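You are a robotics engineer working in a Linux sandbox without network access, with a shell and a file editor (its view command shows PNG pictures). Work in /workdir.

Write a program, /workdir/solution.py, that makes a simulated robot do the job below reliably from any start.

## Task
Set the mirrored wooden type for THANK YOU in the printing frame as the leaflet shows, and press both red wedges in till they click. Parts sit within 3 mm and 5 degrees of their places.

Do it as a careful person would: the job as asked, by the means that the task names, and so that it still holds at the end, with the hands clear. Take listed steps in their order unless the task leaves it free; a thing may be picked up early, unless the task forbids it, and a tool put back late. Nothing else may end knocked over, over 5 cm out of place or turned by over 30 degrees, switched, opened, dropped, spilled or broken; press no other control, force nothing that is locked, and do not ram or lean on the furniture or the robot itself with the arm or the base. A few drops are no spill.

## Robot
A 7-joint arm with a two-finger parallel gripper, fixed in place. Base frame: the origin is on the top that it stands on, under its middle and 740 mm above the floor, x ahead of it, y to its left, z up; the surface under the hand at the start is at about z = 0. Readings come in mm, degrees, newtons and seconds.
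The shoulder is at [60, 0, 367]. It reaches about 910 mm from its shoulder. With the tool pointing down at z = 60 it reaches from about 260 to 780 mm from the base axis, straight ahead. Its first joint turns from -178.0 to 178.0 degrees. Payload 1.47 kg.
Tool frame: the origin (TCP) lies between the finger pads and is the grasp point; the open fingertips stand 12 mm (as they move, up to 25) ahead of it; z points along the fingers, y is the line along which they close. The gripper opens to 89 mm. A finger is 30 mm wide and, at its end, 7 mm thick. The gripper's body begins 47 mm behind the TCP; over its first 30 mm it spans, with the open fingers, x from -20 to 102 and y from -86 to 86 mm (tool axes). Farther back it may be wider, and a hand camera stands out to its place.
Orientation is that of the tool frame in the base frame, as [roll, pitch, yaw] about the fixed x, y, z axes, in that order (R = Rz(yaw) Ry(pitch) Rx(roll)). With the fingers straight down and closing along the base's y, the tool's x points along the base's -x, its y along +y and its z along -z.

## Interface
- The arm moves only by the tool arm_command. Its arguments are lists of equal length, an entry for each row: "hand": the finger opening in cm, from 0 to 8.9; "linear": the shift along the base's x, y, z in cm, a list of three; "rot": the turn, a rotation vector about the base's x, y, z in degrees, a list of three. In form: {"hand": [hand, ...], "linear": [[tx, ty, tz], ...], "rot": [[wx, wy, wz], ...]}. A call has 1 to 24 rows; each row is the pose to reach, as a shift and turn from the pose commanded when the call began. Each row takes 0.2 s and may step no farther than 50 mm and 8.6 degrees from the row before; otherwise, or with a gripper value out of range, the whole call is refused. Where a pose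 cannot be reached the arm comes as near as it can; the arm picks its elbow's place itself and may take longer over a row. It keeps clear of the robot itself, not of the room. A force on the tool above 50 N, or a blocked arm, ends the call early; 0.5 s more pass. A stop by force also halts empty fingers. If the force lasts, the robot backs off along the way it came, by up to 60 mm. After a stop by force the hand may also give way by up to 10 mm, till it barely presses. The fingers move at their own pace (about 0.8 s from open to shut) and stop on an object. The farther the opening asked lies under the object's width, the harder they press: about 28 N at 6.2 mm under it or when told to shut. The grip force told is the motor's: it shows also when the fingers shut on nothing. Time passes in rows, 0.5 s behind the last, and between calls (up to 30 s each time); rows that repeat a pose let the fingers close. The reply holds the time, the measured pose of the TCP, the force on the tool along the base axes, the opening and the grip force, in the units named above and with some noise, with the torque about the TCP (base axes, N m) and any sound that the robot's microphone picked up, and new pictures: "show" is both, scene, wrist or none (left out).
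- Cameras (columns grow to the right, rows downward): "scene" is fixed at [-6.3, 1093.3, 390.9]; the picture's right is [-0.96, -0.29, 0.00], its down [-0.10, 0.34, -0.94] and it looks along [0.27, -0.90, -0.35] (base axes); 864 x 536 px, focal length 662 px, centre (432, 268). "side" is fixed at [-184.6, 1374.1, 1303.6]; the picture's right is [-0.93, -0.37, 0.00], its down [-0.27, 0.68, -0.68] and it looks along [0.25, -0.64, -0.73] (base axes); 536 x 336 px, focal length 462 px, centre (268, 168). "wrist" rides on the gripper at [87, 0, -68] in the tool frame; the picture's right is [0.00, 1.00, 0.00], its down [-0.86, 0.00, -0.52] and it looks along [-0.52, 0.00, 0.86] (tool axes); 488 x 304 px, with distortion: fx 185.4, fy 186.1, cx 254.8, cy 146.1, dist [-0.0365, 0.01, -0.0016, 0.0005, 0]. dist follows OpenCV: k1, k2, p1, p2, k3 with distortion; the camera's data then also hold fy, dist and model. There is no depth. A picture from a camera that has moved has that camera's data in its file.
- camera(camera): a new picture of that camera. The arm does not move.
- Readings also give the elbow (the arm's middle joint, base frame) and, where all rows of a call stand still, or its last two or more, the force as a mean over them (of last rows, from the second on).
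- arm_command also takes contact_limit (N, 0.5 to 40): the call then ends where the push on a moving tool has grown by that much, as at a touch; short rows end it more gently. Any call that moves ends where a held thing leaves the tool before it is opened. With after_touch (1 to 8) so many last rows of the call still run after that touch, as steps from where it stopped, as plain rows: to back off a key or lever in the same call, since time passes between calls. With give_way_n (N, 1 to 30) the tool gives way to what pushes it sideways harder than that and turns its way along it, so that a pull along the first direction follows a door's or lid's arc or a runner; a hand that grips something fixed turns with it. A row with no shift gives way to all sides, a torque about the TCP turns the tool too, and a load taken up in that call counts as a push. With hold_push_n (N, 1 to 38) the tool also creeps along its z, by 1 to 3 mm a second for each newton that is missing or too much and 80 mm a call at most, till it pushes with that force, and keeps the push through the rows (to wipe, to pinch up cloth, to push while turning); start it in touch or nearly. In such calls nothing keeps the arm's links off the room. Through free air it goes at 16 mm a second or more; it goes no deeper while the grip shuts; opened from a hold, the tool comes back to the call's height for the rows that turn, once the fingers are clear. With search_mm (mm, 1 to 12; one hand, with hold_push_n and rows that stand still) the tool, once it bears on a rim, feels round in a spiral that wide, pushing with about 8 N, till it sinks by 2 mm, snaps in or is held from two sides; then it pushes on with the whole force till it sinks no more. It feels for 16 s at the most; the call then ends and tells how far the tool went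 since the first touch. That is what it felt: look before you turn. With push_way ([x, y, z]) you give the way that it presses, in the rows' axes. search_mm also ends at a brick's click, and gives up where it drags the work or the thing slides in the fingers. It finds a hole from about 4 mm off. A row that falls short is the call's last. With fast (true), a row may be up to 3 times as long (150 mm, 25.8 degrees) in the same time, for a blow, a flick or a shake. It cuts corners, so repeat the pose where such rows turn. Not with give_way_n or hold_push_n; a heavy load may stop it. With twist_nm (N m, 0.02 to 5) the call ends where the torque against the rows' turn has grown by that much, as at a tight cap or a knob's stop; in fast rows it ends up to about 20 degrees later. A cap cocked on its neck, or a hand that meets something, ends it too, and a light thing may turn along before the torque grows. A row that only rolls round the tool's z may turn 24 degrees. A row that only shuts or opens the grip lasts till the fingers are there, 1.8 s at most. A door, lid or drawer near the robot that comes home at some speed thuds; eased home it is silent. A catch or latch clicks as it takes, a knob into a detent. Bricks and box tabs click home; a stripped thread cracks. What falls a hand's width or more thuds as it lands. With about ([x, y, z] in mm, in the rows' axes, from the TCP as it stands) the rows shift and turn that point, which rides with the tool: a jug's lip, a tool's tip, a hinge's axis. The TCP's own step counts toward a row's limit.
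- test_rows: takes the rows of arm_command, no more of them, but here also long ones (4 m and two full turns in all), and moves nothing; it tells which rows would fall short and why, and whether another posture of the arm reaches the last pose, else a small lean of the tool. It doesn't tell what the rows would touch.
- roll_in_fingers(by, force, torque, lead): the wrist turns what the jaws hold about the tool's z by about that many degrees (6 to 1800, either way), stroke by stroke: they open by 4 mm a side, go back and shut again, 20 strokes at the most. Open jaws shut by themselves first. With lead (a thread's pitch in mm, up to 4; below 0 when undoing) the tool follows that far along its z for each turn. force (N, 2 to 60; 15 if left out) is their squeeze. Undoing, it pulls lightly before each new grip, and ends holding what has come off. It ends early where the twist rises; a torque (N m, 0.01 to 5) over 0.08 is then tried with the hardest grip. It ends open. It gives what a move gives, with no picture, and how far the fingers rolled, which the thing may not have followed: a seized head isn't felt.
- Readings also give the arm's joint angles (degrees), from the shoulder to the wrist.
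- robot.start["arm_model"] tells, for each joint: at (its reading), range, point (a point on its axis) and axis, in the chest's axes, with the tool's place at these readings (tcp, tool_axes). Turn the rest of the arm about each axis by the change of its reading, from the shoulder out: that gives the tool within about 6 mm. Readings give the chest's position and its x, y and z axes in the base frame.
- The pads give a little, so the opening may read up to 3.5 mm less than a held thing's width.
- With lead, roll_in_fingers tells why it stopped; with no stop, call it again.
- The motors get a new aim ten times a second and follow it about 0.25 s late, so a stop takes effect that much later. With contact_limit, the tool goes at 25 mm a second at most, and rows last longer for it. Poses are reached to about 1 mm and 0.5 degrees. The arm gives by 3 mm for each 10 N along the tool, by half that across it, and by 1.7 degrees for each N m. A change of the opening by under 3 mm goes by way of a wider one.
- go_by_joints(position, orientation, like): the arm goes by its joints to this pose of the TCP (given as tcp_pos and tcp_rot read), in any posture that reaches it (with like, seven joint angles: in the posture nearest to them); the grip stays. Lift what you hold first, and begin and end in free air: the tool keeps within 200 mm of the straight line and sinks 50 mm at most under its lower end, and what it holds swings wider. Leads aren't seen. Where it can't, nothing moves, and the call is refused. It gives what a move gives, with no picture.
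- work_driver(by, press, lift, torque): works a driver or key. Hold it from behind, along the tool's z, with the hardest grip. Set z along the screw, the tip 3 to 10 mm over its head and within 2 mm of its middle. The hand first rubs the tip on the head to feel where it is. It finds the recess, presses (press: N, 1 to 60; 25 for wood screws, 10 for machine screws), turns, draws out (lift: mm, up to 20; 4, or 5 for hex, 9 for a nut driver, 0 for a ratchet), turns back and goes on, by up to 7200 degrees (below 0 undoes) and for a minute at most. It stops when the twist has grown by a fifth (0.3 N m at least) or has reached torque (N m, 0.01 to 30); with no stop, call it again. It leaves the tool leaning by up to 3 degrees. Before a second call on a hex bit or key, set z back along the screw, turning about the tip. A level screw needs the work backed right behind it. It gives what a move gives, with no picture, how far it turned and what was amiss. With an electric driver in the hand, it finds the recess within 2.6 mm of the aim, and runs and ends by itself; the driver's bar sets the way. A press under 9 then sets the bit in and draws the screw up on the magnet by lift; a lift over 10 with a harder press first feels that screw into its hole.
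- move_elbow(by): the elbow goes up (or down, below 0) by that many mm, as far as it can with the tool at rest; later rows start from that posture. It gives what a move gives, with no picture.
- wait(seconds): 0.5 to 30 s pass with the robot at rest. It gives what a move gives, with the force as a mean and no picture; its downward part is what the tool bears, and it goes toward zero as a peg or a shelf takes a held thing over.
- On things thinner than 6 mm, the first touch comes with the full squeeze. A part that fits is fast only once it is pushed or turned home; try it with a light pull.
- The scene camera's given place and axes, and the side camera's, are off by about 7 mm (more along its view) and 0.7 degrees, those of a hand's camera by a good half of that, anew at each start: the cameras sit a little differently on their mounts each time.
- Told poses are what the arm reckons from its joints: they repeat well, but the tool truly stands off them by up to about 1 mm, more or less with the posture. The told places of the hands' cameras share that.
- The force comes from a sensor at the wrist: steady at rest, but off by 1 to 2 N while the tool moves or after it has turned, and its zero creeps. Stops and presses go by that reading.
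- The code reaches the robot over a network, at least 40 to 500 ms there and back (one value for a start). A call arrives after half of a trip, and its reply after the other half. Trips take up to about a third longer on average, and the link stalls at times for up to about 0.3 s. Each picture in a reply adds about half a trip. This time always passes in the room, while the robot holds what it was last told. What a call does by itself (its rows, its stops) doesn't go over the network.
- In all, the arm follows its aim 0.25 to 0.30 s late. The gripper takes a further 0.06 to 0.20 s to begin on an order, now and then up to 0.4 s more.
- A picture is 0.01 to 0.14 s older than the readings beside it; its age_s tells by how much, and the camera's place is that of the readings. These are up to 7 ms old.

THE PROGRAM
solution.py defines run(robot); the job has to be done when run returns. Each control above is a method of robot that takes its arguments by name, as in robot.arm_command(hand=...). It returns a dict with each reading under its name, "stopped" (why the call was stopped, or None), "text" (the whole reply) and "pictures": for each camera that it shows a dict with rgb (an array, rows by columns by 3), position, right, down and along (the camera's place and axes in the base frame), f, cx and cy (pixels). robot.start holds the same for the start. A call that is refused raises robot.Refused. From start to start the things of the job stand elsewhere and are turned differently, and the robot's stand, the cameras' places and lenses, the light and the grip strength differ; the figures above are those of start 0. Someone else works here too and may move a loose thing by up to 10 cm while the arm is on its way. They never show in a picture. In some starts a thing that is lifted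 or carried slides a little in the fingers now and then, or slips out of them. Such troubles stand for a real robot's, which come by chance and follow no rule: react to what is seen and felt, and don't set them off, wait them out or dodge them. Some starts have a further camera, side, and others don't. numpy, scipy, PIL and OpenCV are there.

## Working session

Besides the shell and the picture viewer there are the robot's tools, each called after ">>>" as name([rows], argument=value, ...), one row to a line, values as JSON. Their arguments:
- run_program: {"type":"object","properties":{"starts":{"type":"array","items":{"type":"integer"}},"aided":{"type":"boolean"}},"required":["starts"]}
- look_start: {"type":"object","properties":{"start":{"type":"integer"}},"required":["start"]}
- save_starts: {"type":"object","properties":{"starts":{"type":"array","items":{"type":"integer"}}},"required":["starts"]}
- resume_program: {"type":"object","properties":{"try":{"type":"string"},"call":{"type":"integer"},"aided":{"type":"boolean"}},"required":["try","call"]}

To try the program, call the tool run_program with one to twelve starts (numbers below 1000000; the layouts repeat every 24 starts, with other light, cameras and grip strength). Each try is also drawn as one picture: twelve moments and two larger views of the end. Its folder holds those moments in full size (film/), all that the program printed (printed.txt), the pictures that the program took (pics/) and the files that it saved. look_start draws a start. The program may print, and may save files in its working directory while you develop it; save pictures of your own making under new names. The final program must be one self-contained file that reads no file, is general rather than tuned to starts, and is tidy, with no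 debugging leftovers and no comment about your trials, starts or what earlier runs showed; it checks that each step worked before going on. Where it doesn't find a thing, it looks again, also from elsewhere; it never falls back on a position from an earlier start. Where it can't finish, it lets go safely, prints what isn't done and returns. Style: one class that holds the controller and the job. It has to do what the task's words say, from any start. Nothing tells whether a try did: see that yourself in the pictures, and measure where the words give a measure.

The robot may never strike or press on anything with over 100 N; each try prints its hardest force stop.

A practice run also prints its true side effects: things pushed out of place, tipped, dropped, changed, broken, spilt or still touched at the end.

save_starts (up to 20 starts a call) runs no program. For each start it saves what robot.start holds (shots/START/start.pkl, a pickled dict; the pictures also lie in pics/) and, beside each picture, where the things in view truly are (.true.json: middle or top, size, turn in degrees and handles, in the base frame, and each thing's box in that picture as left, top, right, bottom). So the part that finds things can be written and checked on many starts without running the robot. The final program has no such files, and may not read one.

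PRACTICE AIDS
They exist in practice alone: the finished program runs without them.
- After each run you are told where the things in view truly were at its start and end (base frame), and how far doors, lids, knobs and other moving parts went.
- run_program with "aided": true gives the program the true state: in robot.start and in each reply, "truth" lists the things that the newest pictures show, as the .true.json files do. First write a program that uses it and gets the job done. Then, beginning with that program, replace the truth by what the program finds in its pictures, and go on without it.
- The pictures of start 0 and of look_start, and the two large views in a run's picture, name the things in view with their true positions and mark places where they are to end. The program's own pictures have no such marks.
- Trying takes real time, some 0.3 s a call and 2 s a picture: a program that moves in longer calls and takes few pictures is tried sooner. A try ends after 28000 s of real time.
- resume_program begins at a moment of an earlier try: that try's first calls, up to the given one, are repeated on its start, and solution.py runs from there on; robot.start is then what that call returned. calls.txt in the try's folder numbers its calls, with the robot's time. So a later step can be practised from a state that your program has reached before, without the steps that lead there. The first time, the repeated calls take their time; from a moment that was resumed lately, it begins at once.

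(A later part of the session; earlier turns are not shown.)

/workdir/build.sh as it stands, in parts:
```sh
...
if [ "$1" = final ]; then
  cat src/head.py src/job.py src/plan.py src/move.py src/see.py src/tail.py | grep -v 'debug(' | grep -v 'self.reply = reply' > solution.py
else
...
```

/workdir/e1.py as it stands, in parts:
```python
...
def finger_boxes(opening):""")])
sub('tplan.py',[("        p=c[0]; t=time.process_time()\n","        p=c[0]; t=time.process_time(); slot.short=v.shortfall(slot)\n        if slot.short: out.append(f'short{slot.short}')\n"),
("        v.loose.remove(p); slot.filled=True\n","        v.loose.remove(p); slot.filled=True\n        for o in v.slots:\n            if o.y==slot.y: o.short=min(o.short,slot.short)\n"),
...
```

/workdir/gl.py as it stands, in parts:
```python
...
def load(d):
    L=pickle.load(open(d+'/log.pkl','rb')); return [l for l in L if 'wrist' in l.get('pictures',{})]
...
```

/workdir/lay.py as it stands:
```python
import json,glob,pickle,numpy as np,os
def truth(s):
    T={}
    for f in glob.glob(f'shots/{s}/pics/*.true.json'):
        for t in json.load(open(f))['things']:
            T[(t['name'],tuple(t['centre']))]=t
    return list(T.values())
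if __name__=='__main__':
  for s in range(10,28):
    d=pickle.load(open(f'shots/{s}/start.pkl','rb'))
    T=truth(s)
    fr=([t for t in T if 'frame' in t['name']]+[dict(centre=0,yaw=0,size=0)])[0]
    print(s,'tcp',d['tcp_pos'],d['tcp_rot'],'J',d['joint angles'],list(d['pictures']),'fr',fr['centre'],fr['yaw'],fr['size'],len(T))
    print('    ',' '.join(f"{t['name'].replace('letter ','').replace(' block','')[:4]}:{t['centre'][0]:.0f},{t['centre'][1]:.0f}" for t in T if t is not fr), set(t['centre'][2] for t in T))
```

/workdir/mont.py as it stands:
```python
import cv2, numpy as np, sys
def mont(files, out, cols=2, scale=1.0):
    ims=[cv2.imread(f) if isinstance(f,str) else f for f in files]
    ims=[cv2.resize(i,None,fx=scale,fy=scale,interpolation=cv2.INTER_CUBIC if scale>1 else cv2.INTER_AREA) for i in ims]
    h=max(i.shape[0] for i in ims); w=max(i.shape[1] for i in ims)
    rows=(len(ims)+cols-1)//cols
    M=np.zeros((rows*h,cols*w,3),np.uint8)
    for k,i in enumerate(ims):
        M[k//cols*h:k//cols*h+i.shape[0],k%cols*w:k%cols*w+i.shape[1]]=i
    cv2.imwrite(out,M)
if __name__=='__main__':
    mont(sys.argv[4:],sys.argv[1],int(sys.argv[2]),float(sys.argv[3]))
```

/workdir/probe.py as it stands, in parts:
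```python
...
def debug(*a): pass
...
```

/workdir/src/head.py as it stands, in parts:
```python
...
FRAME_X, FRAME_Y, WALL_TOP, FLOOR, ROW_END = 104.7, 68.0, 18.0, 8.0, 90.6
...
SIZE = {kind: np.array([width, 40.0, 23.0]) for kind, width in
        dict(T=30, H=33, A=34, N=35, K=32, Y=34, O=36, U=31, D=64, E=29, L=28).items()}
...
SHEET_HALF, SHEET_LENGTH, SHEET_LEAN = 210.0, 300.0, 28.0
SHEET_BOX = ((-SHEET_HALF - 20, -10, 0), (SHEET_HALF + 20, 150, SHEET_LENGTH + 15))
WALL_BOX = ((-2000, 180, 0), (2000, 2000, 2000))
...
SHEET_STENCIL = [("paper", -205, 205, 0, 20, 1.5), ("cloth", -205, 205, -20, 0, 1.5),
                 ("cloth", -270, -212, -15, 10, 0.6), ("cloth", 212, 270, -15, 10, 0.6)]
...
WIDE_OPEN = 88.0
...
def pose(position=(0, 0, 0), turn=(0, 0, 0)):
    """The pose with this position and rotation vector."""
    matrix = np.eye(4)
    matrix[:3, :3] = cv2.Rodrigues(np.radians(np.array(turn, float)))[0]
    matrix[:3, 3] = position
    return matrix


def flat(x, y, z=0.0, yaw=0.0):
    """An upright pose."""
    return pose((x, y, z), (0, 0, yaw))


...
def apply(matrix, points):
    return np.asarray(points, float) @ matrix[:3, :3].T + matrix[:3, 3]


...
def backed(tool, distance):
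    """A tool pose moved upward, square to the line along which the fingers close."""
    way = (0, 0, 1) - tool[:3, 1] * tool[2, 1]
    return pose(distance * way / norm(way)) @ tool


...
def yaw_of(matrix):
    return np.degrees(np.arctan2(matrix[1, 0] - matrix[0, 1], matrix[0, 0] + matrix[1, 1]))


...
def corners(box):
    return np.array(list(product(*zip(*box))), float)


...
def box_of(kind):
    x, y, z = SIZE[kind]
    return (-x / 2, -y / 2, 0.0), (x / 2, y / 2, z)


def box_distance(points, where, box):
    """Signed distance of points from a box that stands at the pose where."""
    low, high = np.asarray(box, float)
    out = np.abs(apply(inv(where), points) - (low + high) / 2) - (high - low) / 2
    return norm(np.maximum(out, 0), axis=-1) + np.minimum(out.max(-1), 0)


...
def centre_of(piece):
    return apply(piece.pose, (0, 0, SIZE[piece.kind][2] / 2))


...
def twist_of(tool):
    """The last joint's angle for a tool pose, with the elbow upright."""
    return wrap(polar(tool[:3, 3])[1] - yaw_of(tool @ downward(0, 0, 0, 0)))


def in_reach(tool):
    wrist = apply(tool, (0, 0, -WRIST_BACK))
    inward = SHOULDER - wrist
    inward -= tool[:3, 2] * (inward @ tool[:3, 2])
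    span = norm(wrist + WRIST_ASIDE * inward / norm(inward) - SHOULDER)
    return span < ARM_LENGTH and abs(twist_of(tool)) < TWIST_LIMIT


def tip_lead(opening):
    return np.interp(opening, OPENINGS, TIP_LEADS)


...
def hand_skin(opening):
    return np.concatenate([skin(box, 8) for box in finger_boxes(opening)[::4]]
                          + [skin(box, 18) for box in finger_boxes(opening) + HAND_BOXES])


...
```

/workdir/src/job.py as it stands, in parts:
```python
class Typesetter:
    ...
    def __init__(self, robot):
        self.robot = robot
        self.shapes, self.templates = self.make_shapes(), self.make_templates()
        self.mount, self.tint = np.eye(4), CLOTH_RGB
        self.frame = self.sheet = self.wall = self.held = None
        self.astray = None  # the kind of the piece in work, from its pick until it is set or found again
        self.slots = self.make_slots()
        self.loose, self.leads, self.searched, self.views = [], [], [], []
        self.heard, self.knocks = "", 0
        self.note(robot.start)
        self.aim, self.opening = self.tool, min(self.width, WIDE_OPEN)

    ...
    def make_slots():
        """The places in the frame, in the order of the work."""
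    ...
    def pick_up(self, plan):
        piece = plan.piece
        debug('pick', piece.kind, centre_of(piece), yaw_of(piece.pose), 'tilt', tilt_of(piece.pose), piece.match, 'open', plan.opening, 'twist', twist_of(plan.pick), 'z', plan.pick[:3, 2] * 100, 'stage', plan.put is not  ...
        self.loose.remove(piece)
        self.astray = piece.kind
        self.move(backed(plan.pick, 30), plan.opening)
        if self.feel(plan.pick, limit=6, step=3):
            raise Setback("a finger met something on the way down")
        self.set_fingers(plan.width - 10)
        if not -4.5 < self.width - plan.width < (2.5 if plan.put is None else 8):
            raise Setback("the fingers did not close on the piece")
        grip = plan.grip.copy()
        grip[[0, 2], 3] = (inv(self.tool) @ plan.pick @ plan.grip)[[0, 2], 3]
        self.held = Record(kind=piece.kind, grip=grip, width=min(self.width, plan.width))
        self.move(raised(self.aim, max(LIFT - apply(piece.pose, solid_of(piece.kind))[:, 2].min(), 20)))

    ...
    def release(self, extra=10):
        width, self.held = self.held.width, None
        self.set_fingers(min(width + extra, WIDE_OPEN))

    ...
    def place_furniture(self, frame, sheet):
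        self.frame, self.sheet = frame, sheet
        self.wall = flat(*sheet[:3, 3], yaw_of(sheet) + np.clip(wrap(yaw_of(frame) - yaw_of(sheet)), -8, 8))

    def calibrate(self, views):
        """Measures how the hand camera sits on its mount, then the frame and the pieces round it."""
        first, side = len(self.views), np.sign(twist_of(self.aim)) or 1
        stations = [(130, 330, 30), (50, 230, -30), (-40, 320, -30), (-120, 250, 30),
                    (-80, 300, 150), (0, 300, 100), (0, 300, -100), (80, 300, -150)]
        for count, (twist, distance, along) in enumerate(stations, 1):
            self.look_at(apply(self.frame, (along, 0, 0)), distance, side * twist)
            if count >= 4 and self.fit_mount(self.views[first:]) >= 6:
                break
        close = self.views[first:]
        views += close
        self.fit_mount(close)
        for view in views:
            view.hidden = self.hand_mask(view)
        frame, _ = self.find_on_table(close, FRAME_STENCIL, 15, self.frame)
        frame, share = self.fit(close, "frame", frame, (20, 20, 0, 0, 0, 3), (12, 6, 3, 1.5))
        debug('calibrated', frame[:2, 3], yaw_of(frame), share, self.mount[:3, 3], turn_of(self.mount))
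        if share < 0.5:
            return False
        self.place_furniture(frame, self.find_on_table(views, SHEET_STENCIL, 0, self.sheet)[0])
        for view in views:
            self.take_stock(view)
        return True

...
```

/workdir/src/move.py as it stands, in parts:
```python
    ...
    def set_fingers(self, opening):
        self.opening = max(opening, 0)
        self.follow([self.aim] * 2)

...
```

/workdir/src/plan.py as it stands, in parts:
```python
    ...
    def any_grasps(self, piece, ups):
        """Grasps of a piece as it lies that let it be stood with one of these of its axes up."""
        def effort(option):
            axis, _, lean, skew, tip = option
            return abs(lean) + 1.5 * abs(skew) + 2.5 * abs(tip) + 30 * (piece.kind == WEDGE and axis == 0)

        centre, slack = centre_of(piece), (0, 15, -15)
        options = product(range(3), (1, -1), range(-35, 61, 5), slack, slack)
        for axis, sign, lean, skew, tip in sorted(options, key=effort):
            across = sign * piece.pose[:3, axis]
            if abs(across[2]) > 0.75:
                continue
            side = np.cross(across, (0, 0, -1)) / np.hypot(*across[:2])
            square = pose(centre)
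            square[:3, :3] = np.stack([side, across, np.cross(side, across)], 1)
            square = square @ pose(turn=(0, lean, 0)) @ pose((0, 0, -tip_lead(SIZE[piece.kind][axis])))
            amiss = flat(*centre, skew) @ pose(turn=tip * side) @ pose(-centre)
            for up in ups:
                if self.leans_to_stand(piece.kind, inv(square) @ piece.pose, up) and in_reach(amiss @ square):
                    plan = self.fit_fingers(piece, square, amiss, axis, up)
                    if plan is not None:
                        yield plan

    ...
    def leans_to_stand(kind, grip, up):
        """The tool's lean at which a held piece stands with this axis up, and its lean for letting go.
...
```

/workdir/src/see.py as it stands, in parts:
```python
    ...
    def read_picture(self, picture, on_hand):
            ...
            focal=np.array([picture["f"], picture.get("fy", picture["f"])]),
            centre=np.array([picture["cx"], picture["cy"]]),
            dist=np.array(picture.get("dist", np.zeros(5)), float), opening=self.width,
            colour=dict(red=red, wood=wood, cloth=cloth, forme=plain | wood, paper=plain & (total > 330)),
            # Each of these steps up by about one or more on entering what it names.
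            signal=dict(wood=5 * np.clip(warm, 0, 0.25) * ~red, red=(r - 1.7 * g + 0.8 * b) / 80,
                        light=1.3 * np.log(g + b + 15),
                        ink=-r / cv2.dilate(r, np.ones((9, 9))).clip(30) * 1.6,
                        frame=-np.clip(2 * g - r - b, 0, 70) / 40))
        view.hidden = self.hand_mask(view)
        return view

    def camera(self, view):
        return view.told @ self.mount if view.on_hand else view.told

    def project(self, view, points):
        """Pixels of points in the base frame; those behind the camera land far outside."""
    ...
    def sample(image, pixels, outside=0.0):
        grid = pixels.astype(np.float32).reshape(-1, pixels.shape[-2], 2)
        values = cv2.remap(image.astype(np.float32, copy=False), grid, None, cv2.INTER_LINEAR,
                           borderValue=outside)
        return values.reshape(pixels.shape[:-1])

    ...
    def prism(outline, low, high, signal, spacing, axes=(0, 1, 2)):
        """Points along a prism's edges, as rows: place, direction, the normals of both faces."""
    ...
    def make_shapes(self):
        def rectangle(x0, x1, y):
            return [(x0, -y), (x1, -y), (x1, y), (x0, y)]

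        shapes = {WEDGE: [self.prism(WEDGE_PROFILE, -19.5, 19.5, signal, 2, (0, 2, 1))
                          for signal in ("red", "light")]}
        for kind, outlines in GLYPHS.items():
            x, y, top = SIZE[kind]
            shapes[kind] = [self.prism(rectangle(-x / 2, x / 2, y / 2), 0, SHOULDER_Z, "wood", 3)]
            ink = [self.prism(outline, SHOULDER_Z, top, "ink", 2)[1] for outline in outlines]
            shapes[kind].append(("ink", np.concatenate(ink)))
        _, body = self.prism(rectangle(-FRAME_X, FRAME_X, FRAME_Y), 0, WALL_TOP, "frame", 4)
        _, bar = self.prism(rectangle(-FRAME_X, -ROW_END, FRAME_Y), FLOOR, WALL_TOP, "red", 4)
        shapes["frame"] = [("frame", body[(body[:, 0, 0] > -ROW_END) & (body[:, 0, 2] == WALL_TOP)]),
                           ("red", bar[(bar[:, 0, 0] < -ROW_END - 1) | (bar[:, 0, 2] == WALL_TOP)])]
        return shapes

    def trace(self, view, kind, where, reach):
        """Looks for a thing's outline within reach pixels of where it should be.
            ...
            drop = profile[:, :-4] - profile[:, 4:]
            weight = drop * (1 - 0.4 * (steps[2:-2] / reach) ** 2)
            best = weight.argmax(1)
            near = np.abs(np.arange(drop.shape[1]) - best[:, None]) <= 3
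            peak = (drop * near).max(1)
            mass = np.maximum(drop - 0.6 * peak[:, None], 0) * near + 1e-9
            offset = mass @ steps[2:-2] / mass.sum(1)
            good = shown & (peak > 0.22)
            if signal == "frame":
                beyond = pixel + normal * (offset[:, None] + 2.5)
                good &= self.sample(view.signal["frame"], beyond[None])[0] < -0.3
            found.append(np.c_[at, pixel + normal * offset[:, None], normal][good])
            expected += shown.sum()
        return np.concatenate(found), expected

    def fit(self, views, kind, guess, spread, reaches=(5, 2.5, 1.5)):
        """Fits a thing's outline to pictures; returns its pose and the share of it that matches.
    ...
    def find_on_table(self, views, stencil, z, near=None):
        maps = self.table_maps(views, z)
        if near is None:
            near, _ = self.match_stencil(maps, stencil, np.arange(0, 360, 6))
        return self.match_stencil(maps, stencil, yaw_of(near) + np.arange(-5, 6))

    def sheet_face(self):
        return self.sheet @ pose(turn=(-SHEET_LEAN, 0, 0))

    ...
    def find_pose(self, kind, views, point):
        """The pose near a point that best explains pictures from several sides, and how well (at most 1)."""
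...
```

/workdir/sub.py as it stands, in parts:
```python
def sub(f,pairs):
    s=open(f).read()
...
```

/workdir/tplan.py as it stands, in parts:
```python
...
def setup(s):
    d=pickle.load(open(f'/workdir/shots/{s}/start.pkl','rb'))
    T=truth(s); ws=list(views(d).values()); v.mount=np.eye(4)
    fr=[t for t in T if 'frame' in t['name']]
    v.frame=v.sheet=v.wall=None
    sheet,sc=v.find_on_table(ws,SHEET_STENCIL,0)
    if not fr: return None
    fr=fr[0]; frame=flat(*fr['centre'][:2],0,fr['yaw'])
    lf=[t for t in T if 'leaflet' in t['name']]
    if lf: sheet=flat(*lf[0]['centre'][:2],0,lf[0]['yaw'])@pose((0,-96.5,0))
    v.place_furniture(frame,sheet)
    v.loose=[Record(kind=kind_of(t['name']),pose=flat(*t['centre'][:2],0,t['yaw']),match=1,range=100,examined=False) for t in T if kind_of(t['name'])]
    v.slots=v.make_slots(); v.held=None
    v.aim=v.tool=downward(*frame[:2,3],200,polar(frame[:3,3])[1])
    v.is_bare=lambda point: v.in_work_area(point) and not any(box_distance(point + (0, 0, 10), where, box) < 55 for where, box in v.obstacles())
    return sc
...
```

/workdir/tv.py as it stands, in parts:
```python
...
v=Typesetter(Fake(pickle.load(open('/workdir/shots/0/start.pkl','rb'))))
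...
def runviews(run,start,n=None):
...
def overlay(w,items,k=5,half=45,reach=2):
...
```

```bash
cd /workdir && cat > t3.py <<'E'
from tplan import *
setup(7)
st=pickle.load(open('runs/010_start7/state.pkl','rb'))
v.place_furniture(v.frame,flat(481.5,347,0,-90))
piece=[p for p in v.loose if p.kind=='K'][0]
centre=centre_of(piece)
for axis,sign in product((0,1),(1,-1)):
  for lean in range(-35,61,10):
    across = sign * piece.pose[:3, axis]
    side = np.cross(across, (0, 0, -1)) / np.hypot(*across[:2])
    square = pose(centre)
    square[:3, :3] = np.stack([side, across, np.cross(side, across)], 1)
    square = square @ pose(turn=(0, lean, 0)) @ pose((0, 0, -tip_lead(SIZE[piece.kind][axis])))
    t=backed(square,6)
    P=apply(t,hand_skin(50)); d=box_distance(P,v.sheet_face(),SHEET_BOX); i=d.argmin()
    d0=box_distance(P,v.sheet_face(),((-210,0,0),(210,150,300))).min()
    print(axis,sign,lean,'reach',in_reach(t),'tw',twist_of(t).round(),'z',t[:3,2],'stand',v.leans_to_stand('K',inv(square)@piece.pose,np.array([0,0,1.])) is not None,'sheet',d[i].round(),d0.round(),hand_skin(50)[i],'minz',P[:,2].min().round())
E
python3 t3.py
```

```text
0 1 -35 reach True tw 156.0 z [ 0.13  0.56 -0.82] stand True sheet -47.0 -35.0 [ 18.   -72.5  -76.29] minz 11.0
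0 1 -25 reach True tw 156.0 z [ 0.1   0.41 -0.91] stand True sheet -40.0 -24.0 [ 18.  -72.5 -90. ] minz 13.0
0 1 -15 reach False tw 156.0 z [ 0.06  0.25 -0.97] stand True sheet -31.0 -15.0 [ 38. -52. -70.] minz 16.0
0 1 -5 reach False tw 156.0 z [ 0.02  0.08 -1.  ] stand True sheet -18.0 1.0 [ 38. -52. -86.] minz 18.0
0 1 5 reach False tw 156.0 z [-0.02 -0.08 -1.  ] stand True sheet -1.0 15.0 [ 38. -52. -70.] minz 18.0
0 1 15 reach False tw 156.0 z [-0.06 -0.25 -0.97] stand True sheet 7.0 19.0 [ 74. -14. -60.] minz 16.0
0 1 25 reach False tw 156.0 z [-0.1  -0.41 -0.91] stand True sheet 9.0 26.0 [ 74. -14. -60.] minz 13.0
0 1 35 reach False tw 157.0 z [-0.13 -0.56 -0.82] stand True sheet 16.0 34.0 [ 99.33 -14.   -60.  ] minz 11.0
0 1 45 reach False tw 157.0 z [-0.16 -0.69 -0.71] stand True sheet 24.0 44.0 [ 15.   -32.5   22.83] minz 8.0
0 1 55 reach False tw 157.0 z [-0.18 -0.8  -0.57] stand True sheet 26.0 46.0 [ 15.   -32.5   22.83] minz 6.0
0 -1 -35 reach False tw -23.0 z [-0.13 -0.56 -0.82] stand True sheet 22.0 42.0 [-15.    32.5   22.83] minz 11.0
0 -1 -25 reach False tw -24.0 z [-0.1  -0.41 -0.91] stand True sheet 20.0 40.0 [-15.    32.5   22.83] minz 13.0
0 -1 -15 reach False tw -24.0 z [-0.06 -0.25 -0.97] stand True sheet 6.0 28.0 [-57.  20. -70.] minz 16.0
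0 -1 -5 reach False tw -24.0 z [-0.02 -0.08 -1.  ] stand True sheet 1.0 14.0 [-57.  20. -70.] minz 18.0
0 -1 5 reach False tw -24.0 z [ 0.02  0.08 -1.  ] stand True sheet -16.0 2.0 [-36.  52. -86.] minz 18.0
0 -1 15 reach False tw -24.0 z [ 0.06  0.25 -0.97] stand True sheet -30.0 -14.0 [-36.  52. -70.] minz 16.0
0 -1 25 reach True tw -24.0 z [ 0.1   0.41 -0.91] stand True sheet -40.0 -23.0 [-18.   72.5 -90. ] minz 13.0
0 -1 35 reach True tw -24.0 z [ 0.13  0.56 -0.82] stand True sheet -47.0 -35.0 [-18.    72.5  -76.29] minz 11.0
0 -1 45 reach True tw -24.0 z [ 0.16  0.69 -0.71] stand True sheet -56.0 -40.0 [-18.    72.5  -76.29] minz 8.0
0 -1 55 reach True tw -25.0 z [ 0.18  0.8  -0.57] stand True sheet -62.0 -47.0 [-18.    72.5  -76.29] minz 6.0
1 1 -35 reach False tw 65.0 z [-0.56  0.13 -0.82] stand True sheet -49.0 -29.0 [ 18.   72.5 -90. ] minz 10.0
1 1 -25 reach False tw 65.0 z [-0.41  0.1  -0.91] stand True sheet -38.0 -25.0 [ 18.    72.5  -35.17] minz 12.0
1 1 -15 reach False tw 66.0 z [-0.25  0.06 -0.97] stand True sheet -28.0 -17.0 [  38.   52. -134.] minz 15.0
1 1 -5 reach False tw 66.0 z [-0.08  0.02 -1.  ] stand True sheet -21.0 -7.0 [ 38.  52. -70.] minz 18.0
1 1 5 reach False tw 66.0 z [ 0.08 -0.02 -1.  ] stand True sheet -13.0 2.0 [ 28.  50. -47.] minz 18.0
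1 1 15 reach False tw 67.0 z [ 0.25 -0.06 -0.97] stand True sheet -9.0 11.0 [ 18.    49.   -19.17] minz 15.0
1 1 25 reach False tw 67.0 z [ 0.41 -0.1  -0.91] stand True sheet -5.0 14.0 [ 18.    49.   -19.17] minz 12.0
1 1 35 reach False tw 67.0 z [ 0.56 -0.13 -0.82] stand True sheet 2.0 19.0 [ 18.    49.   -19.17] minz 10.0
1 1 45 reach False tw 67.0 z [ 0.69 -0.16 -0.71] stand True sheet 3.0 23.0 [15.   38.    6.83] minz 8.0
1 1 55 reach False tw 67.0 z [ 0.8  -0.18 -0.57] stand True sheet 4.0 24.0 [15.   38.    6.83] minz 6.0
1 -1 -35 reach False tw -113.0 z [ 0.56 -0.13 -0.82] stand True sheet 2.0 19.0 [-18.   -49.   -19.17] minz 10.0
1 -1 -25 reach False tw -113.0 z [ 0.41 -0.1  -0.91] stand True sheet -5.0 14.0 [-18.   -49.   -19.17] minz 12.0
1 -1 -15 reach False tw -113.0 z [ 0.25 -0.06 -0.97] stand True sheet -9.0 11.0 [-18.   -49.   -19.17] minz 15.0
1 -1 -5 reach False tw -114.0 z [ 0.08 -0.02 -1.  ] stand True sheet -11.0 2.0 [-18.   -49.   -19.17] minz 18.0
1 -1 5 reach False tw -114.0 z [-0.08  0.02 -1.  ] stand True sheet -21.0 -7.0 [-36. -52. -70.] minz 18.0
1 -1 15 reach False tw -114.0 z [-0.25  0.06 -0.97] stand True sheet -27.0 -17.0 [-18.   -72.5  -35.17] minz 15.0
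1 -1 25 reach False tw -115.0 z [-0.41  0.1  -0.91] stand True sheet -38.0 -25.0 [-18.   -72.5  -35.17] minz 12.0
1 -1 35 reach False tw -115.0 z [-0.56  0.13 -0.82] stand True sheet -49.0 -29.0 [-18.  -72.5 -90. ] minz 10.0
1 -1 45 reach False tw -115.0 z [-0.69  0.16 -0.71] stand True sheet -52.0 -32.0 [-18.  -72.5 -90. ] minz 8.0
1 -1 55 reach False tw -115.0 z [-0.8   0.18 -0.57] stand True sheet -54.0 -34.0 [-18.  -72.5 -90. ] minz 6.0
```

```bash
cd /workdir && cat > t4.py <<'E'
from tv import *
ims=[]
for run,s in ((10,7),(10,1),(10,2),(10,12),(10,14),(10,20),(9,0),(9,8),(9,17)):
    ws=runviews(run,s,6); v.place_furniture(v.frame,v.sheet)
    _,e=v.prism([(-SHEET_HALF,0),(SHEET_HALF,0),(SHEET_HALF,2),(-SHEET_HALF,2)],0,SHEET_LENGTH,'frame',8)
    v.shapes['sheet']=[('frame',e)]
    g=v.sheet_face()
    f,share=v.fit(ws,'sheet',g,(15,15,0,0,0,0),(12,6,3,1.5))
    # fit in table axes
    e2=e.copy(); R=pose(turn=(-SHEET_LEAN,0,0))[:3,:3]; e2=e@R.T
    v.shapes['sheet']=[('frame',e2)]
    f,share=v.fit(ws,'sheet',v.sheet,(15,15,0,0,0,3),(12,6,3,1.5))
    print(s,v.sheet[:2,3],yaw_of(v.sheet),'->',f[:2,3],round(yaw_of(f),1),round(share,2),'in frame',(inv(v.frame)@f)[:2,3])
    if s in (7,14):
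        for w in ws[:4]: ims.append(overlay(w,[('sheet',f)],k=1.5 and 2,half=0,reach=3))
mont(ims,'v/a.png',2,0.8)
E
python3 t4.py
```

```text
7 [484. 340.] -88.00000000000001 -> [481.93 340.66] -87.8 0.84 in frame [-62.64 236.03]
1 [496. 488.] -1.0 -> [498.31 486.  ] -0.3 0.86 in frame [ 78.69 240.97]
2 [400. 468.] -87.00000000000003 -> [399.1 469.9] -87.0 0.75 in frame [-91.29 253.84]
12 [ 424. -488.] 179.0 -> [ 424.08 -486.28] 178.5 0.88 in frame [  6.15 240.7 ]
14 [448. 248.] -135.99999999999997 -> [456.5 260.4] -136.0 0.79 in frame [-77.69 243.36]
20 [496. 488.] -6.999999999999996 -> [501.62 485.93] -6.9 0.81 in frame [-18.36 240.01]
0 [448. 380.] -96.00000000000001 -> [444.8  370.86] -95.2 0.79 in frame [-38.99 249.36]
8 [352. 508.] -92.00000000000001 -> [348.85 498.77] -91.4 0.81 in frame [-69.8  253.21]
17 [620.  80.] -138.00000000000003 -> [613.24  72.29] -138.2 0.74 in frame [-105.13  237.3 ]
```

View /workdir/v/a.png

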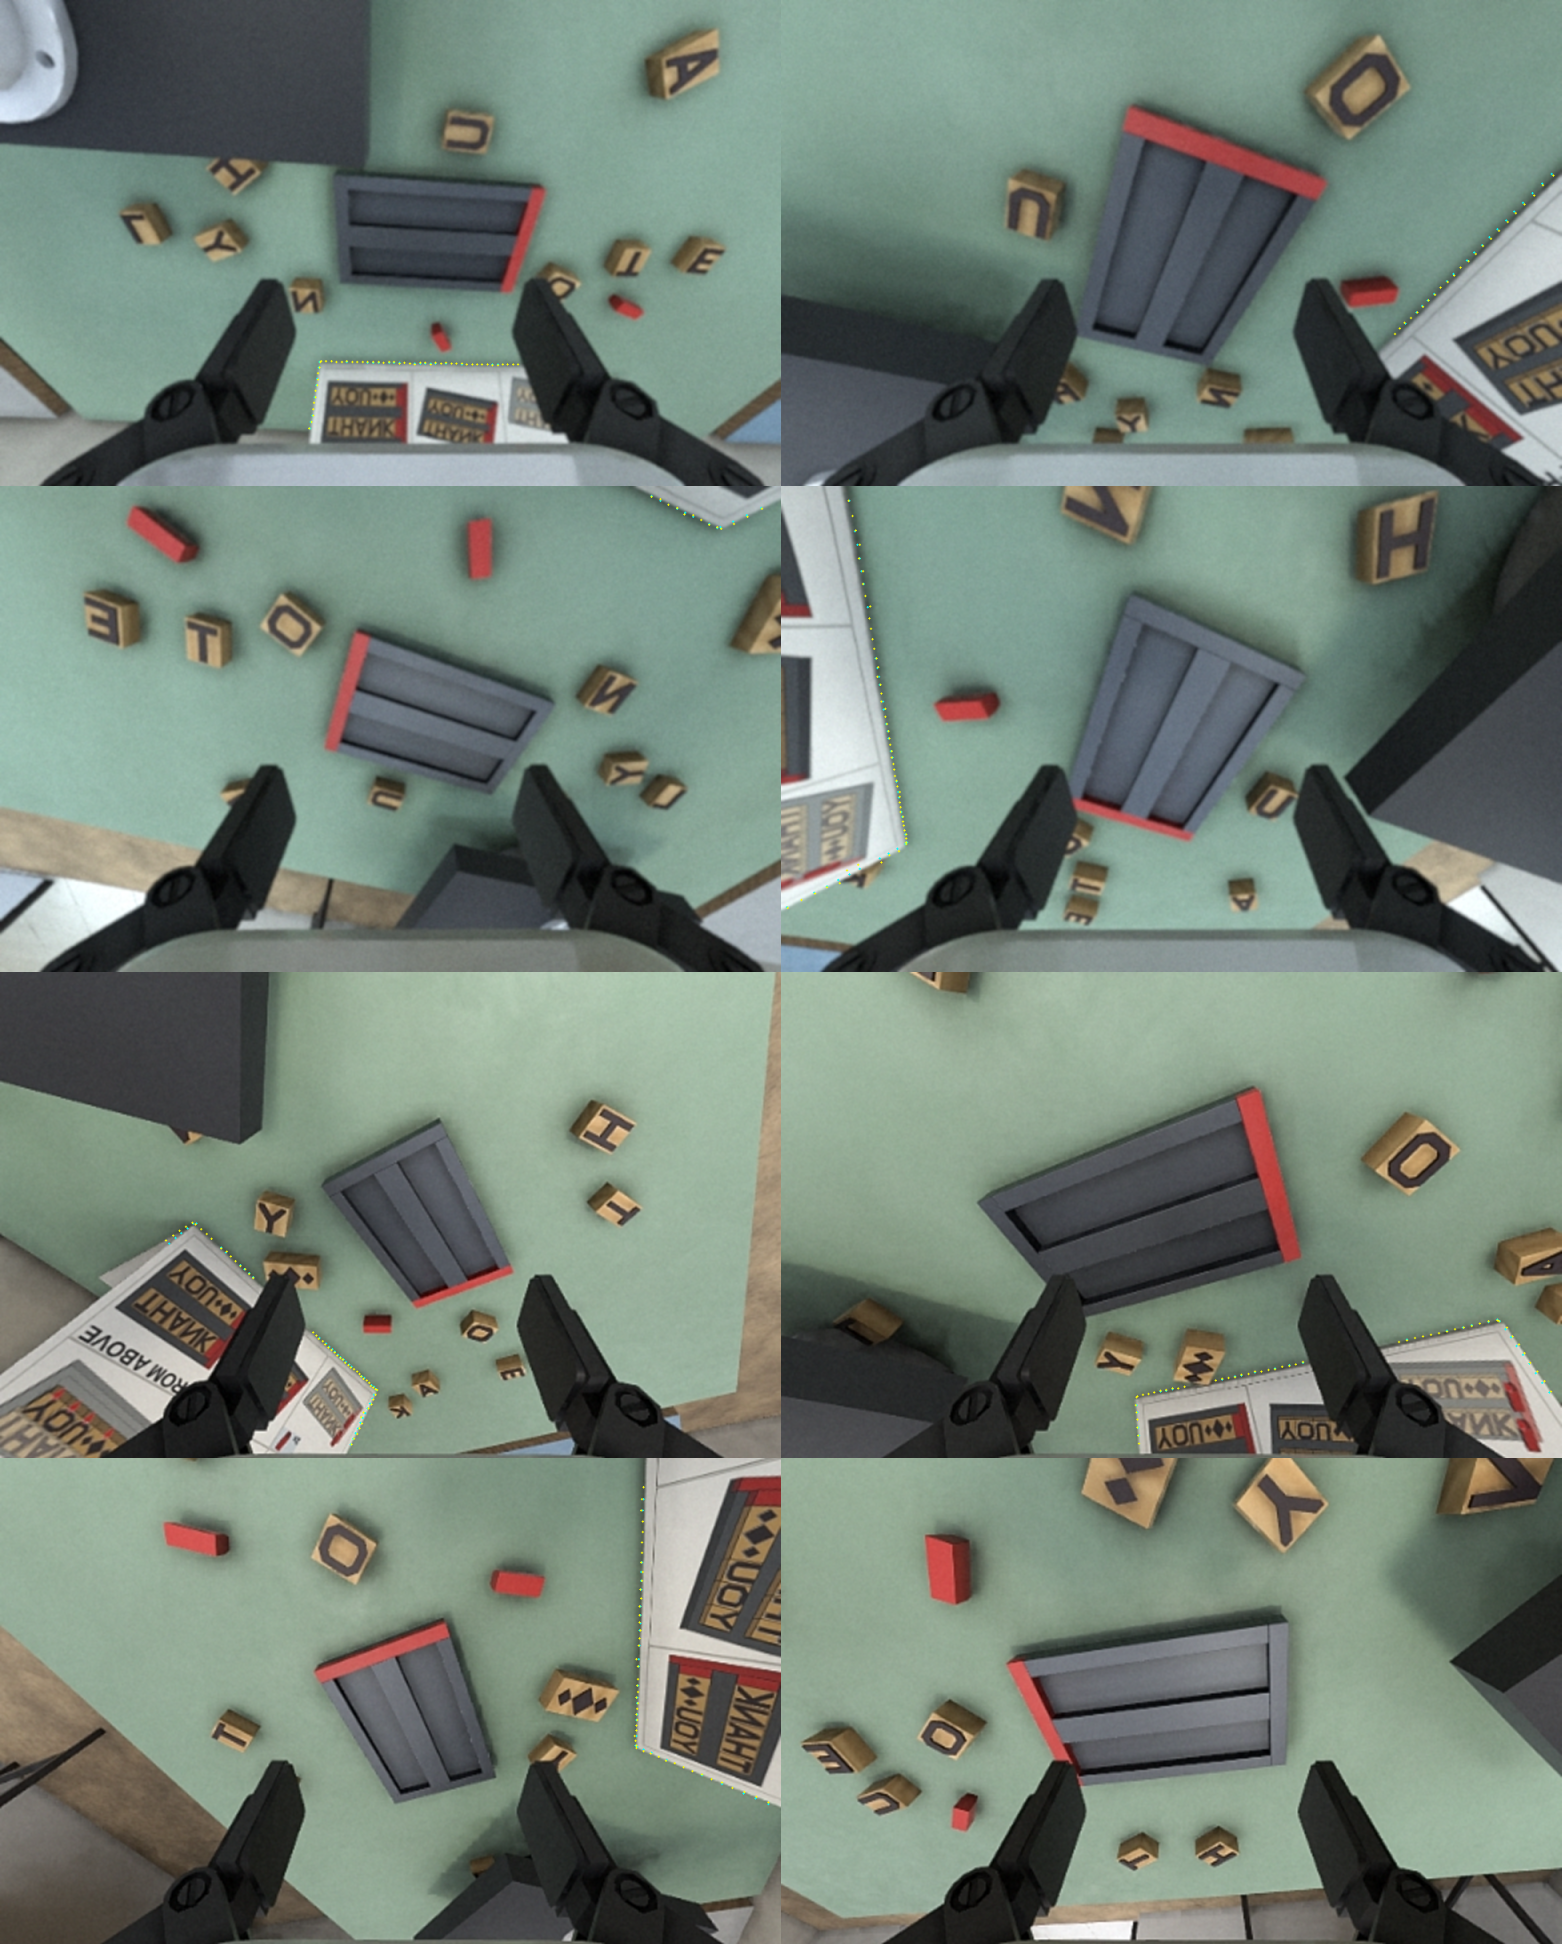

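```bash
cd /workdir && cat > e2.py <<'E'
from sub import *
sub('src/head.py',[("SHEET_BOX = ((-SHEET_HALF - 20, -10, 0), (SHEET_HALF + 20, 150, SHEET_LENGTH + 15))","SHEET_BOX = ((-SHEET_HALF - 8, -8, 0), (SHEET_HALF + 8, 150, SHEET_LENGTH + 15))")])
sub('src/see.py',[("""                           ("red", bar[(bar[:, 0, 0] < -ROW_END - 1) | (bar[:, 0, 2] == WALL_TOP)])]
""","""                           ("red", bar[(bar[:, 0, 0] < -ROW_END - 1) | (bar[:, 0, 2] == WALL_TOP)])]
        _, sheet = self.prism(rectangle(-SHEET_HALF, SHEET_HALF, 1), 0, SHEET_LENGTH, "bare", 8)
        shapes["sheet"] = [("bare", apply(pose(turn=(-SHEET_LEAN, 0, 0)), sheet))]
"""),
('0, WALL_TOP, "frame", 4)','0, WALL_TOP, "bare", 4)'),
('[("frame", body[','[("bare", body['),
('if signal == "frame":','if signal == "bare":'),
('view.signal["frame"]','view.signal["bare"]'),
('frame=-np.clip(2 * g','bare=-np.clip(2 * g'),
])
s=open('src/see.py').read().replace('"bare"','"off_cloth"').replace('bare=-np.clip','off_cloth=-np.clip'); open('src/see.py','w').write(s)
sub('src/job.py',[("""        self.place_furniture(frame, self.find_on_table(views, SHEET_STENCIL, 0, self.sheet)[0])
""","""        sheet, _ = self.find_on_table(views, SHEET_STENCIL, 0, self.sheet)
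        sheet, share = self.fit(close, "sheet", sheet, (15, 15, 0, 0, 0, 3), (12, 6, 3, 1.5))
        debug('sheet', sheet[:2, 3], yaw_of(sheet), share)
        self.place_furniture(frame, sheet)
"""),
("(2.5 if plan.put is None else 8)","(2.5 if plan.put is None else 20)"),
("""        width, self.held = self.held.width, None
        self.set_fingers(min(width + extra, WIDE_OPEN))""","""        self.held = None
        self.set_fingers(min(self.width + extra, WIDE_OPEN))"""),
])
sub('src/plan.py',[("""        centre, slack = centre_of(piece), (0, 15, -15)
        options = product(range(3), (1, -1), range(-35, 61, 5), slack, slack)
""","""        centre = centre_of(piece)
        options = product(range(3), (1, -1), range(-35, 61, 5), range(-30, 31, 15), (0, 15, -15))
"""),
("abs(lean) + 1.5 * abs(skew) + 2.5 * abs(tip)","abs(lean) + skew ** 2 / 10 + 2.5 * abs(tip)")])
sub('tplan.py',[("""    lf=[t for t in T if 'leaflet' in t['name']]
    if lf: sheet=flat(*lf[0]['centre'][:2],0,lf[0]['yaw'])@pose((0,-96.5,0))
""","""    if s==7: sheet=flat(482,341,0,-87.8)
""")])
E
python3 e2.py; ./build.sh; OMP_NUM_THREADS=1 python3 tplan.py 7 18 19 14 12 20 16
```

```text
1551 solution.py
7 0.67 T H:stage z[-0.33 -0.27 -0.91] tw-4 w40.0 [178.  82.]->[406. 228.] tilt5 (0.2s) A N K:stage z[ 0.57  0.02 -0.82] tw-128 w40.0 [523. 617.]->[401. 521.] tilt15 (0.4s) short35 Y O U D w w
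18 0.59 T:stage z[-0.04  0.08 -1.  ] tw-49 w30.0 [347. 665.]->[404. 521.] tilt0 (0.2s) H A N K short35 Y O U D w w
19 0.78 T H A N K short35 Y O:stage z[ 0.09  0.15 -0.98] tw-164 w36.0 [283. 714.]->[172. 614.] tilt0 (0.2s) U D w w
14 0.71 T H A N:stage z[-0.3  -0.17 -0.94] tw-162 w35.0 [169. 126.]->[ 32. 329.] tilt0 (0.6s) K:stage z[ 0.07  0.05 -1.  ] tw-0 w32.0 [631. 459.]->[538. 464.] tilt0 (0.2s) Y O U:stage z[ 0.05  0.07 -1.  ] tw4 w31.0 [406. 640.]->[390. 530.] tilt0 (0.2s) D w w
12 0.75 T H A N K:stage z[ 0.41 -0.58 -0.71] tw40 w40.0 [ 847. -222.]->[ 702. -177.] tilt0 (0.2s) Y O U D w w
20 0.85 T H:stage z[ 0.71 -0.05 -0.71] tw30 w40.0 [807. 361.]->[707. 156.] tilt0 (0.2s) A N K Y O U D:stage z[ 0.08  0.15 -0.98] tw-43 w64.0 [754. 242.]->[707. 156.] tilt0 (0.2s) wedge:stage z[ 0.03  0.17 -0.98] tw128 w39.0 [703. 338.]->[683. 237.] tilt0 (0.2s) w
16 0.72 T H:stage z[ 0.  0. -1.] tw58 w33.0 [189. 238.]->[349. 160.] tilt0 (0.2s) A N K Y O:stage z[ 0.39  0.31 -0.87] tw39 w36.0 [238. 777.]->[217. 647.] tilt0 (0.1s) U:stage z[ 0.02  0.09 -1.  ] tw-9 w40.0 [303. 678.]->[217. 647.] tilt0 (0.1s) D w wedge:stage z[ 0.  0. -1.] tw-1 w39.0 [208. 344.]->[287. 346.] tilt0 (0.1s)
```

```bash
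cd /workdir && cat > t5.py <<'E'
from tv import *
ims=[]
def draw(w,kind,where,half=40,k=4):
    c=v.project(w,apply(where,[[0,0,11]]))[0]; x0,y0=int(c[0])-half,int(c[1])-half
    pad=cv2.copyMakeBorder(w.rgb[...,::-1],400,400,400,400,cv2.BORDER_CONSTANT)
    im=cv2.resize(pad[y0+400:y0+400+2*half,x0+400:x0+400+2*half],None,fx=k,fy=k,interpolation=cv2.INTER_CUBIC)
    C=corners(box_of(kind)); P=(v.project(w,apply(where,C))-(x0,y0)+.5)*k
    for i in range(8):
        for j in range(i):
            if (C[i]!=C[j]).sum()==1: cv2.line(im,tuple(np.int32(P[i])),tuple(np.int32(P[j])),(0,255,255) if C[i,2]>0 and C[j,2]>0 else (255,255,0),1)
    return im
if __name__=='__main__':
  for s,kind,pt,filled in ((14,'K',(500,394,12),4),(20,'H',(564,202,12),1)):
    ws=runviews(10,s); v.place_furniture(v.frame,v.sheet); v.slots=v.make_slots()
    for sl in v.slots[:filled]: sl.filled=True
    pt=np.array(pt,float)
    tail=ws[len(ws)//2:]
    c=[(norm(v.camera(w)[:3,3]-pt),i,w) for i,w in enumerate(tail) if v.sample(w.hidden,v.project(w,pt[None])[None],1.0)[0,0]<0.5]
    c=[x for x in sorted(c,key=lambda x:x[0]) if x[0]<420]
    sel=[]
    for d,i,w in c:
        u=(v.camera(w)[:3,3]-pt)/d
        if all(u@o[1]<0.93 for o in sel): sel.append((w,u,d))
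    sel=sel[:4]; print([(w.name,u.round(1),round(d)) for w,u,d in sel])
    t=time.time(); where,q=v.find_pose(kind,[x[0] for x in sel],pt); print(apply(where,(0,0,11.5)),where[:3,:3],q,time.time()-t)
    ims+=[draw(x[0],kind,where) for x in sel]+[np.zeros((320,320,3),np.uint8)]*(4-len(sel))
  mont(ims,'v/a.png',4,1)
E
OMP_NUM_THREADS=1 python3 t5.py
```

```text
[('272_wrist.png', array([0.5, 0.2, 0.8]), 214), ('212_wrist.png', array([ 0.5, -0.1,  0.8]), 214), ('276_wrist.png', array([0.1, 0.2, 1. ]), 272)]
[508.03 423.8   19.18] [[ 0.82  0.07 -0.57]
 [-0.57  0.02 -0.82]
 [-0.05  1.    0.06]] 0.7839206877414782 5.522574186325073
[('148_wrist.png', array([ 0. , -0.8,  0.6]), 393), ('135_wrist.png', array([-0.5, -0.6,  0.6]), 407)]
[563.61 199.74  23.41] [[-1.    0.09  0.  ]
 [ 0.08  0.92 -0.39]
 [-0.04 -0.39 -0.92]] 0.4591452896752397 3.684835195541382
```

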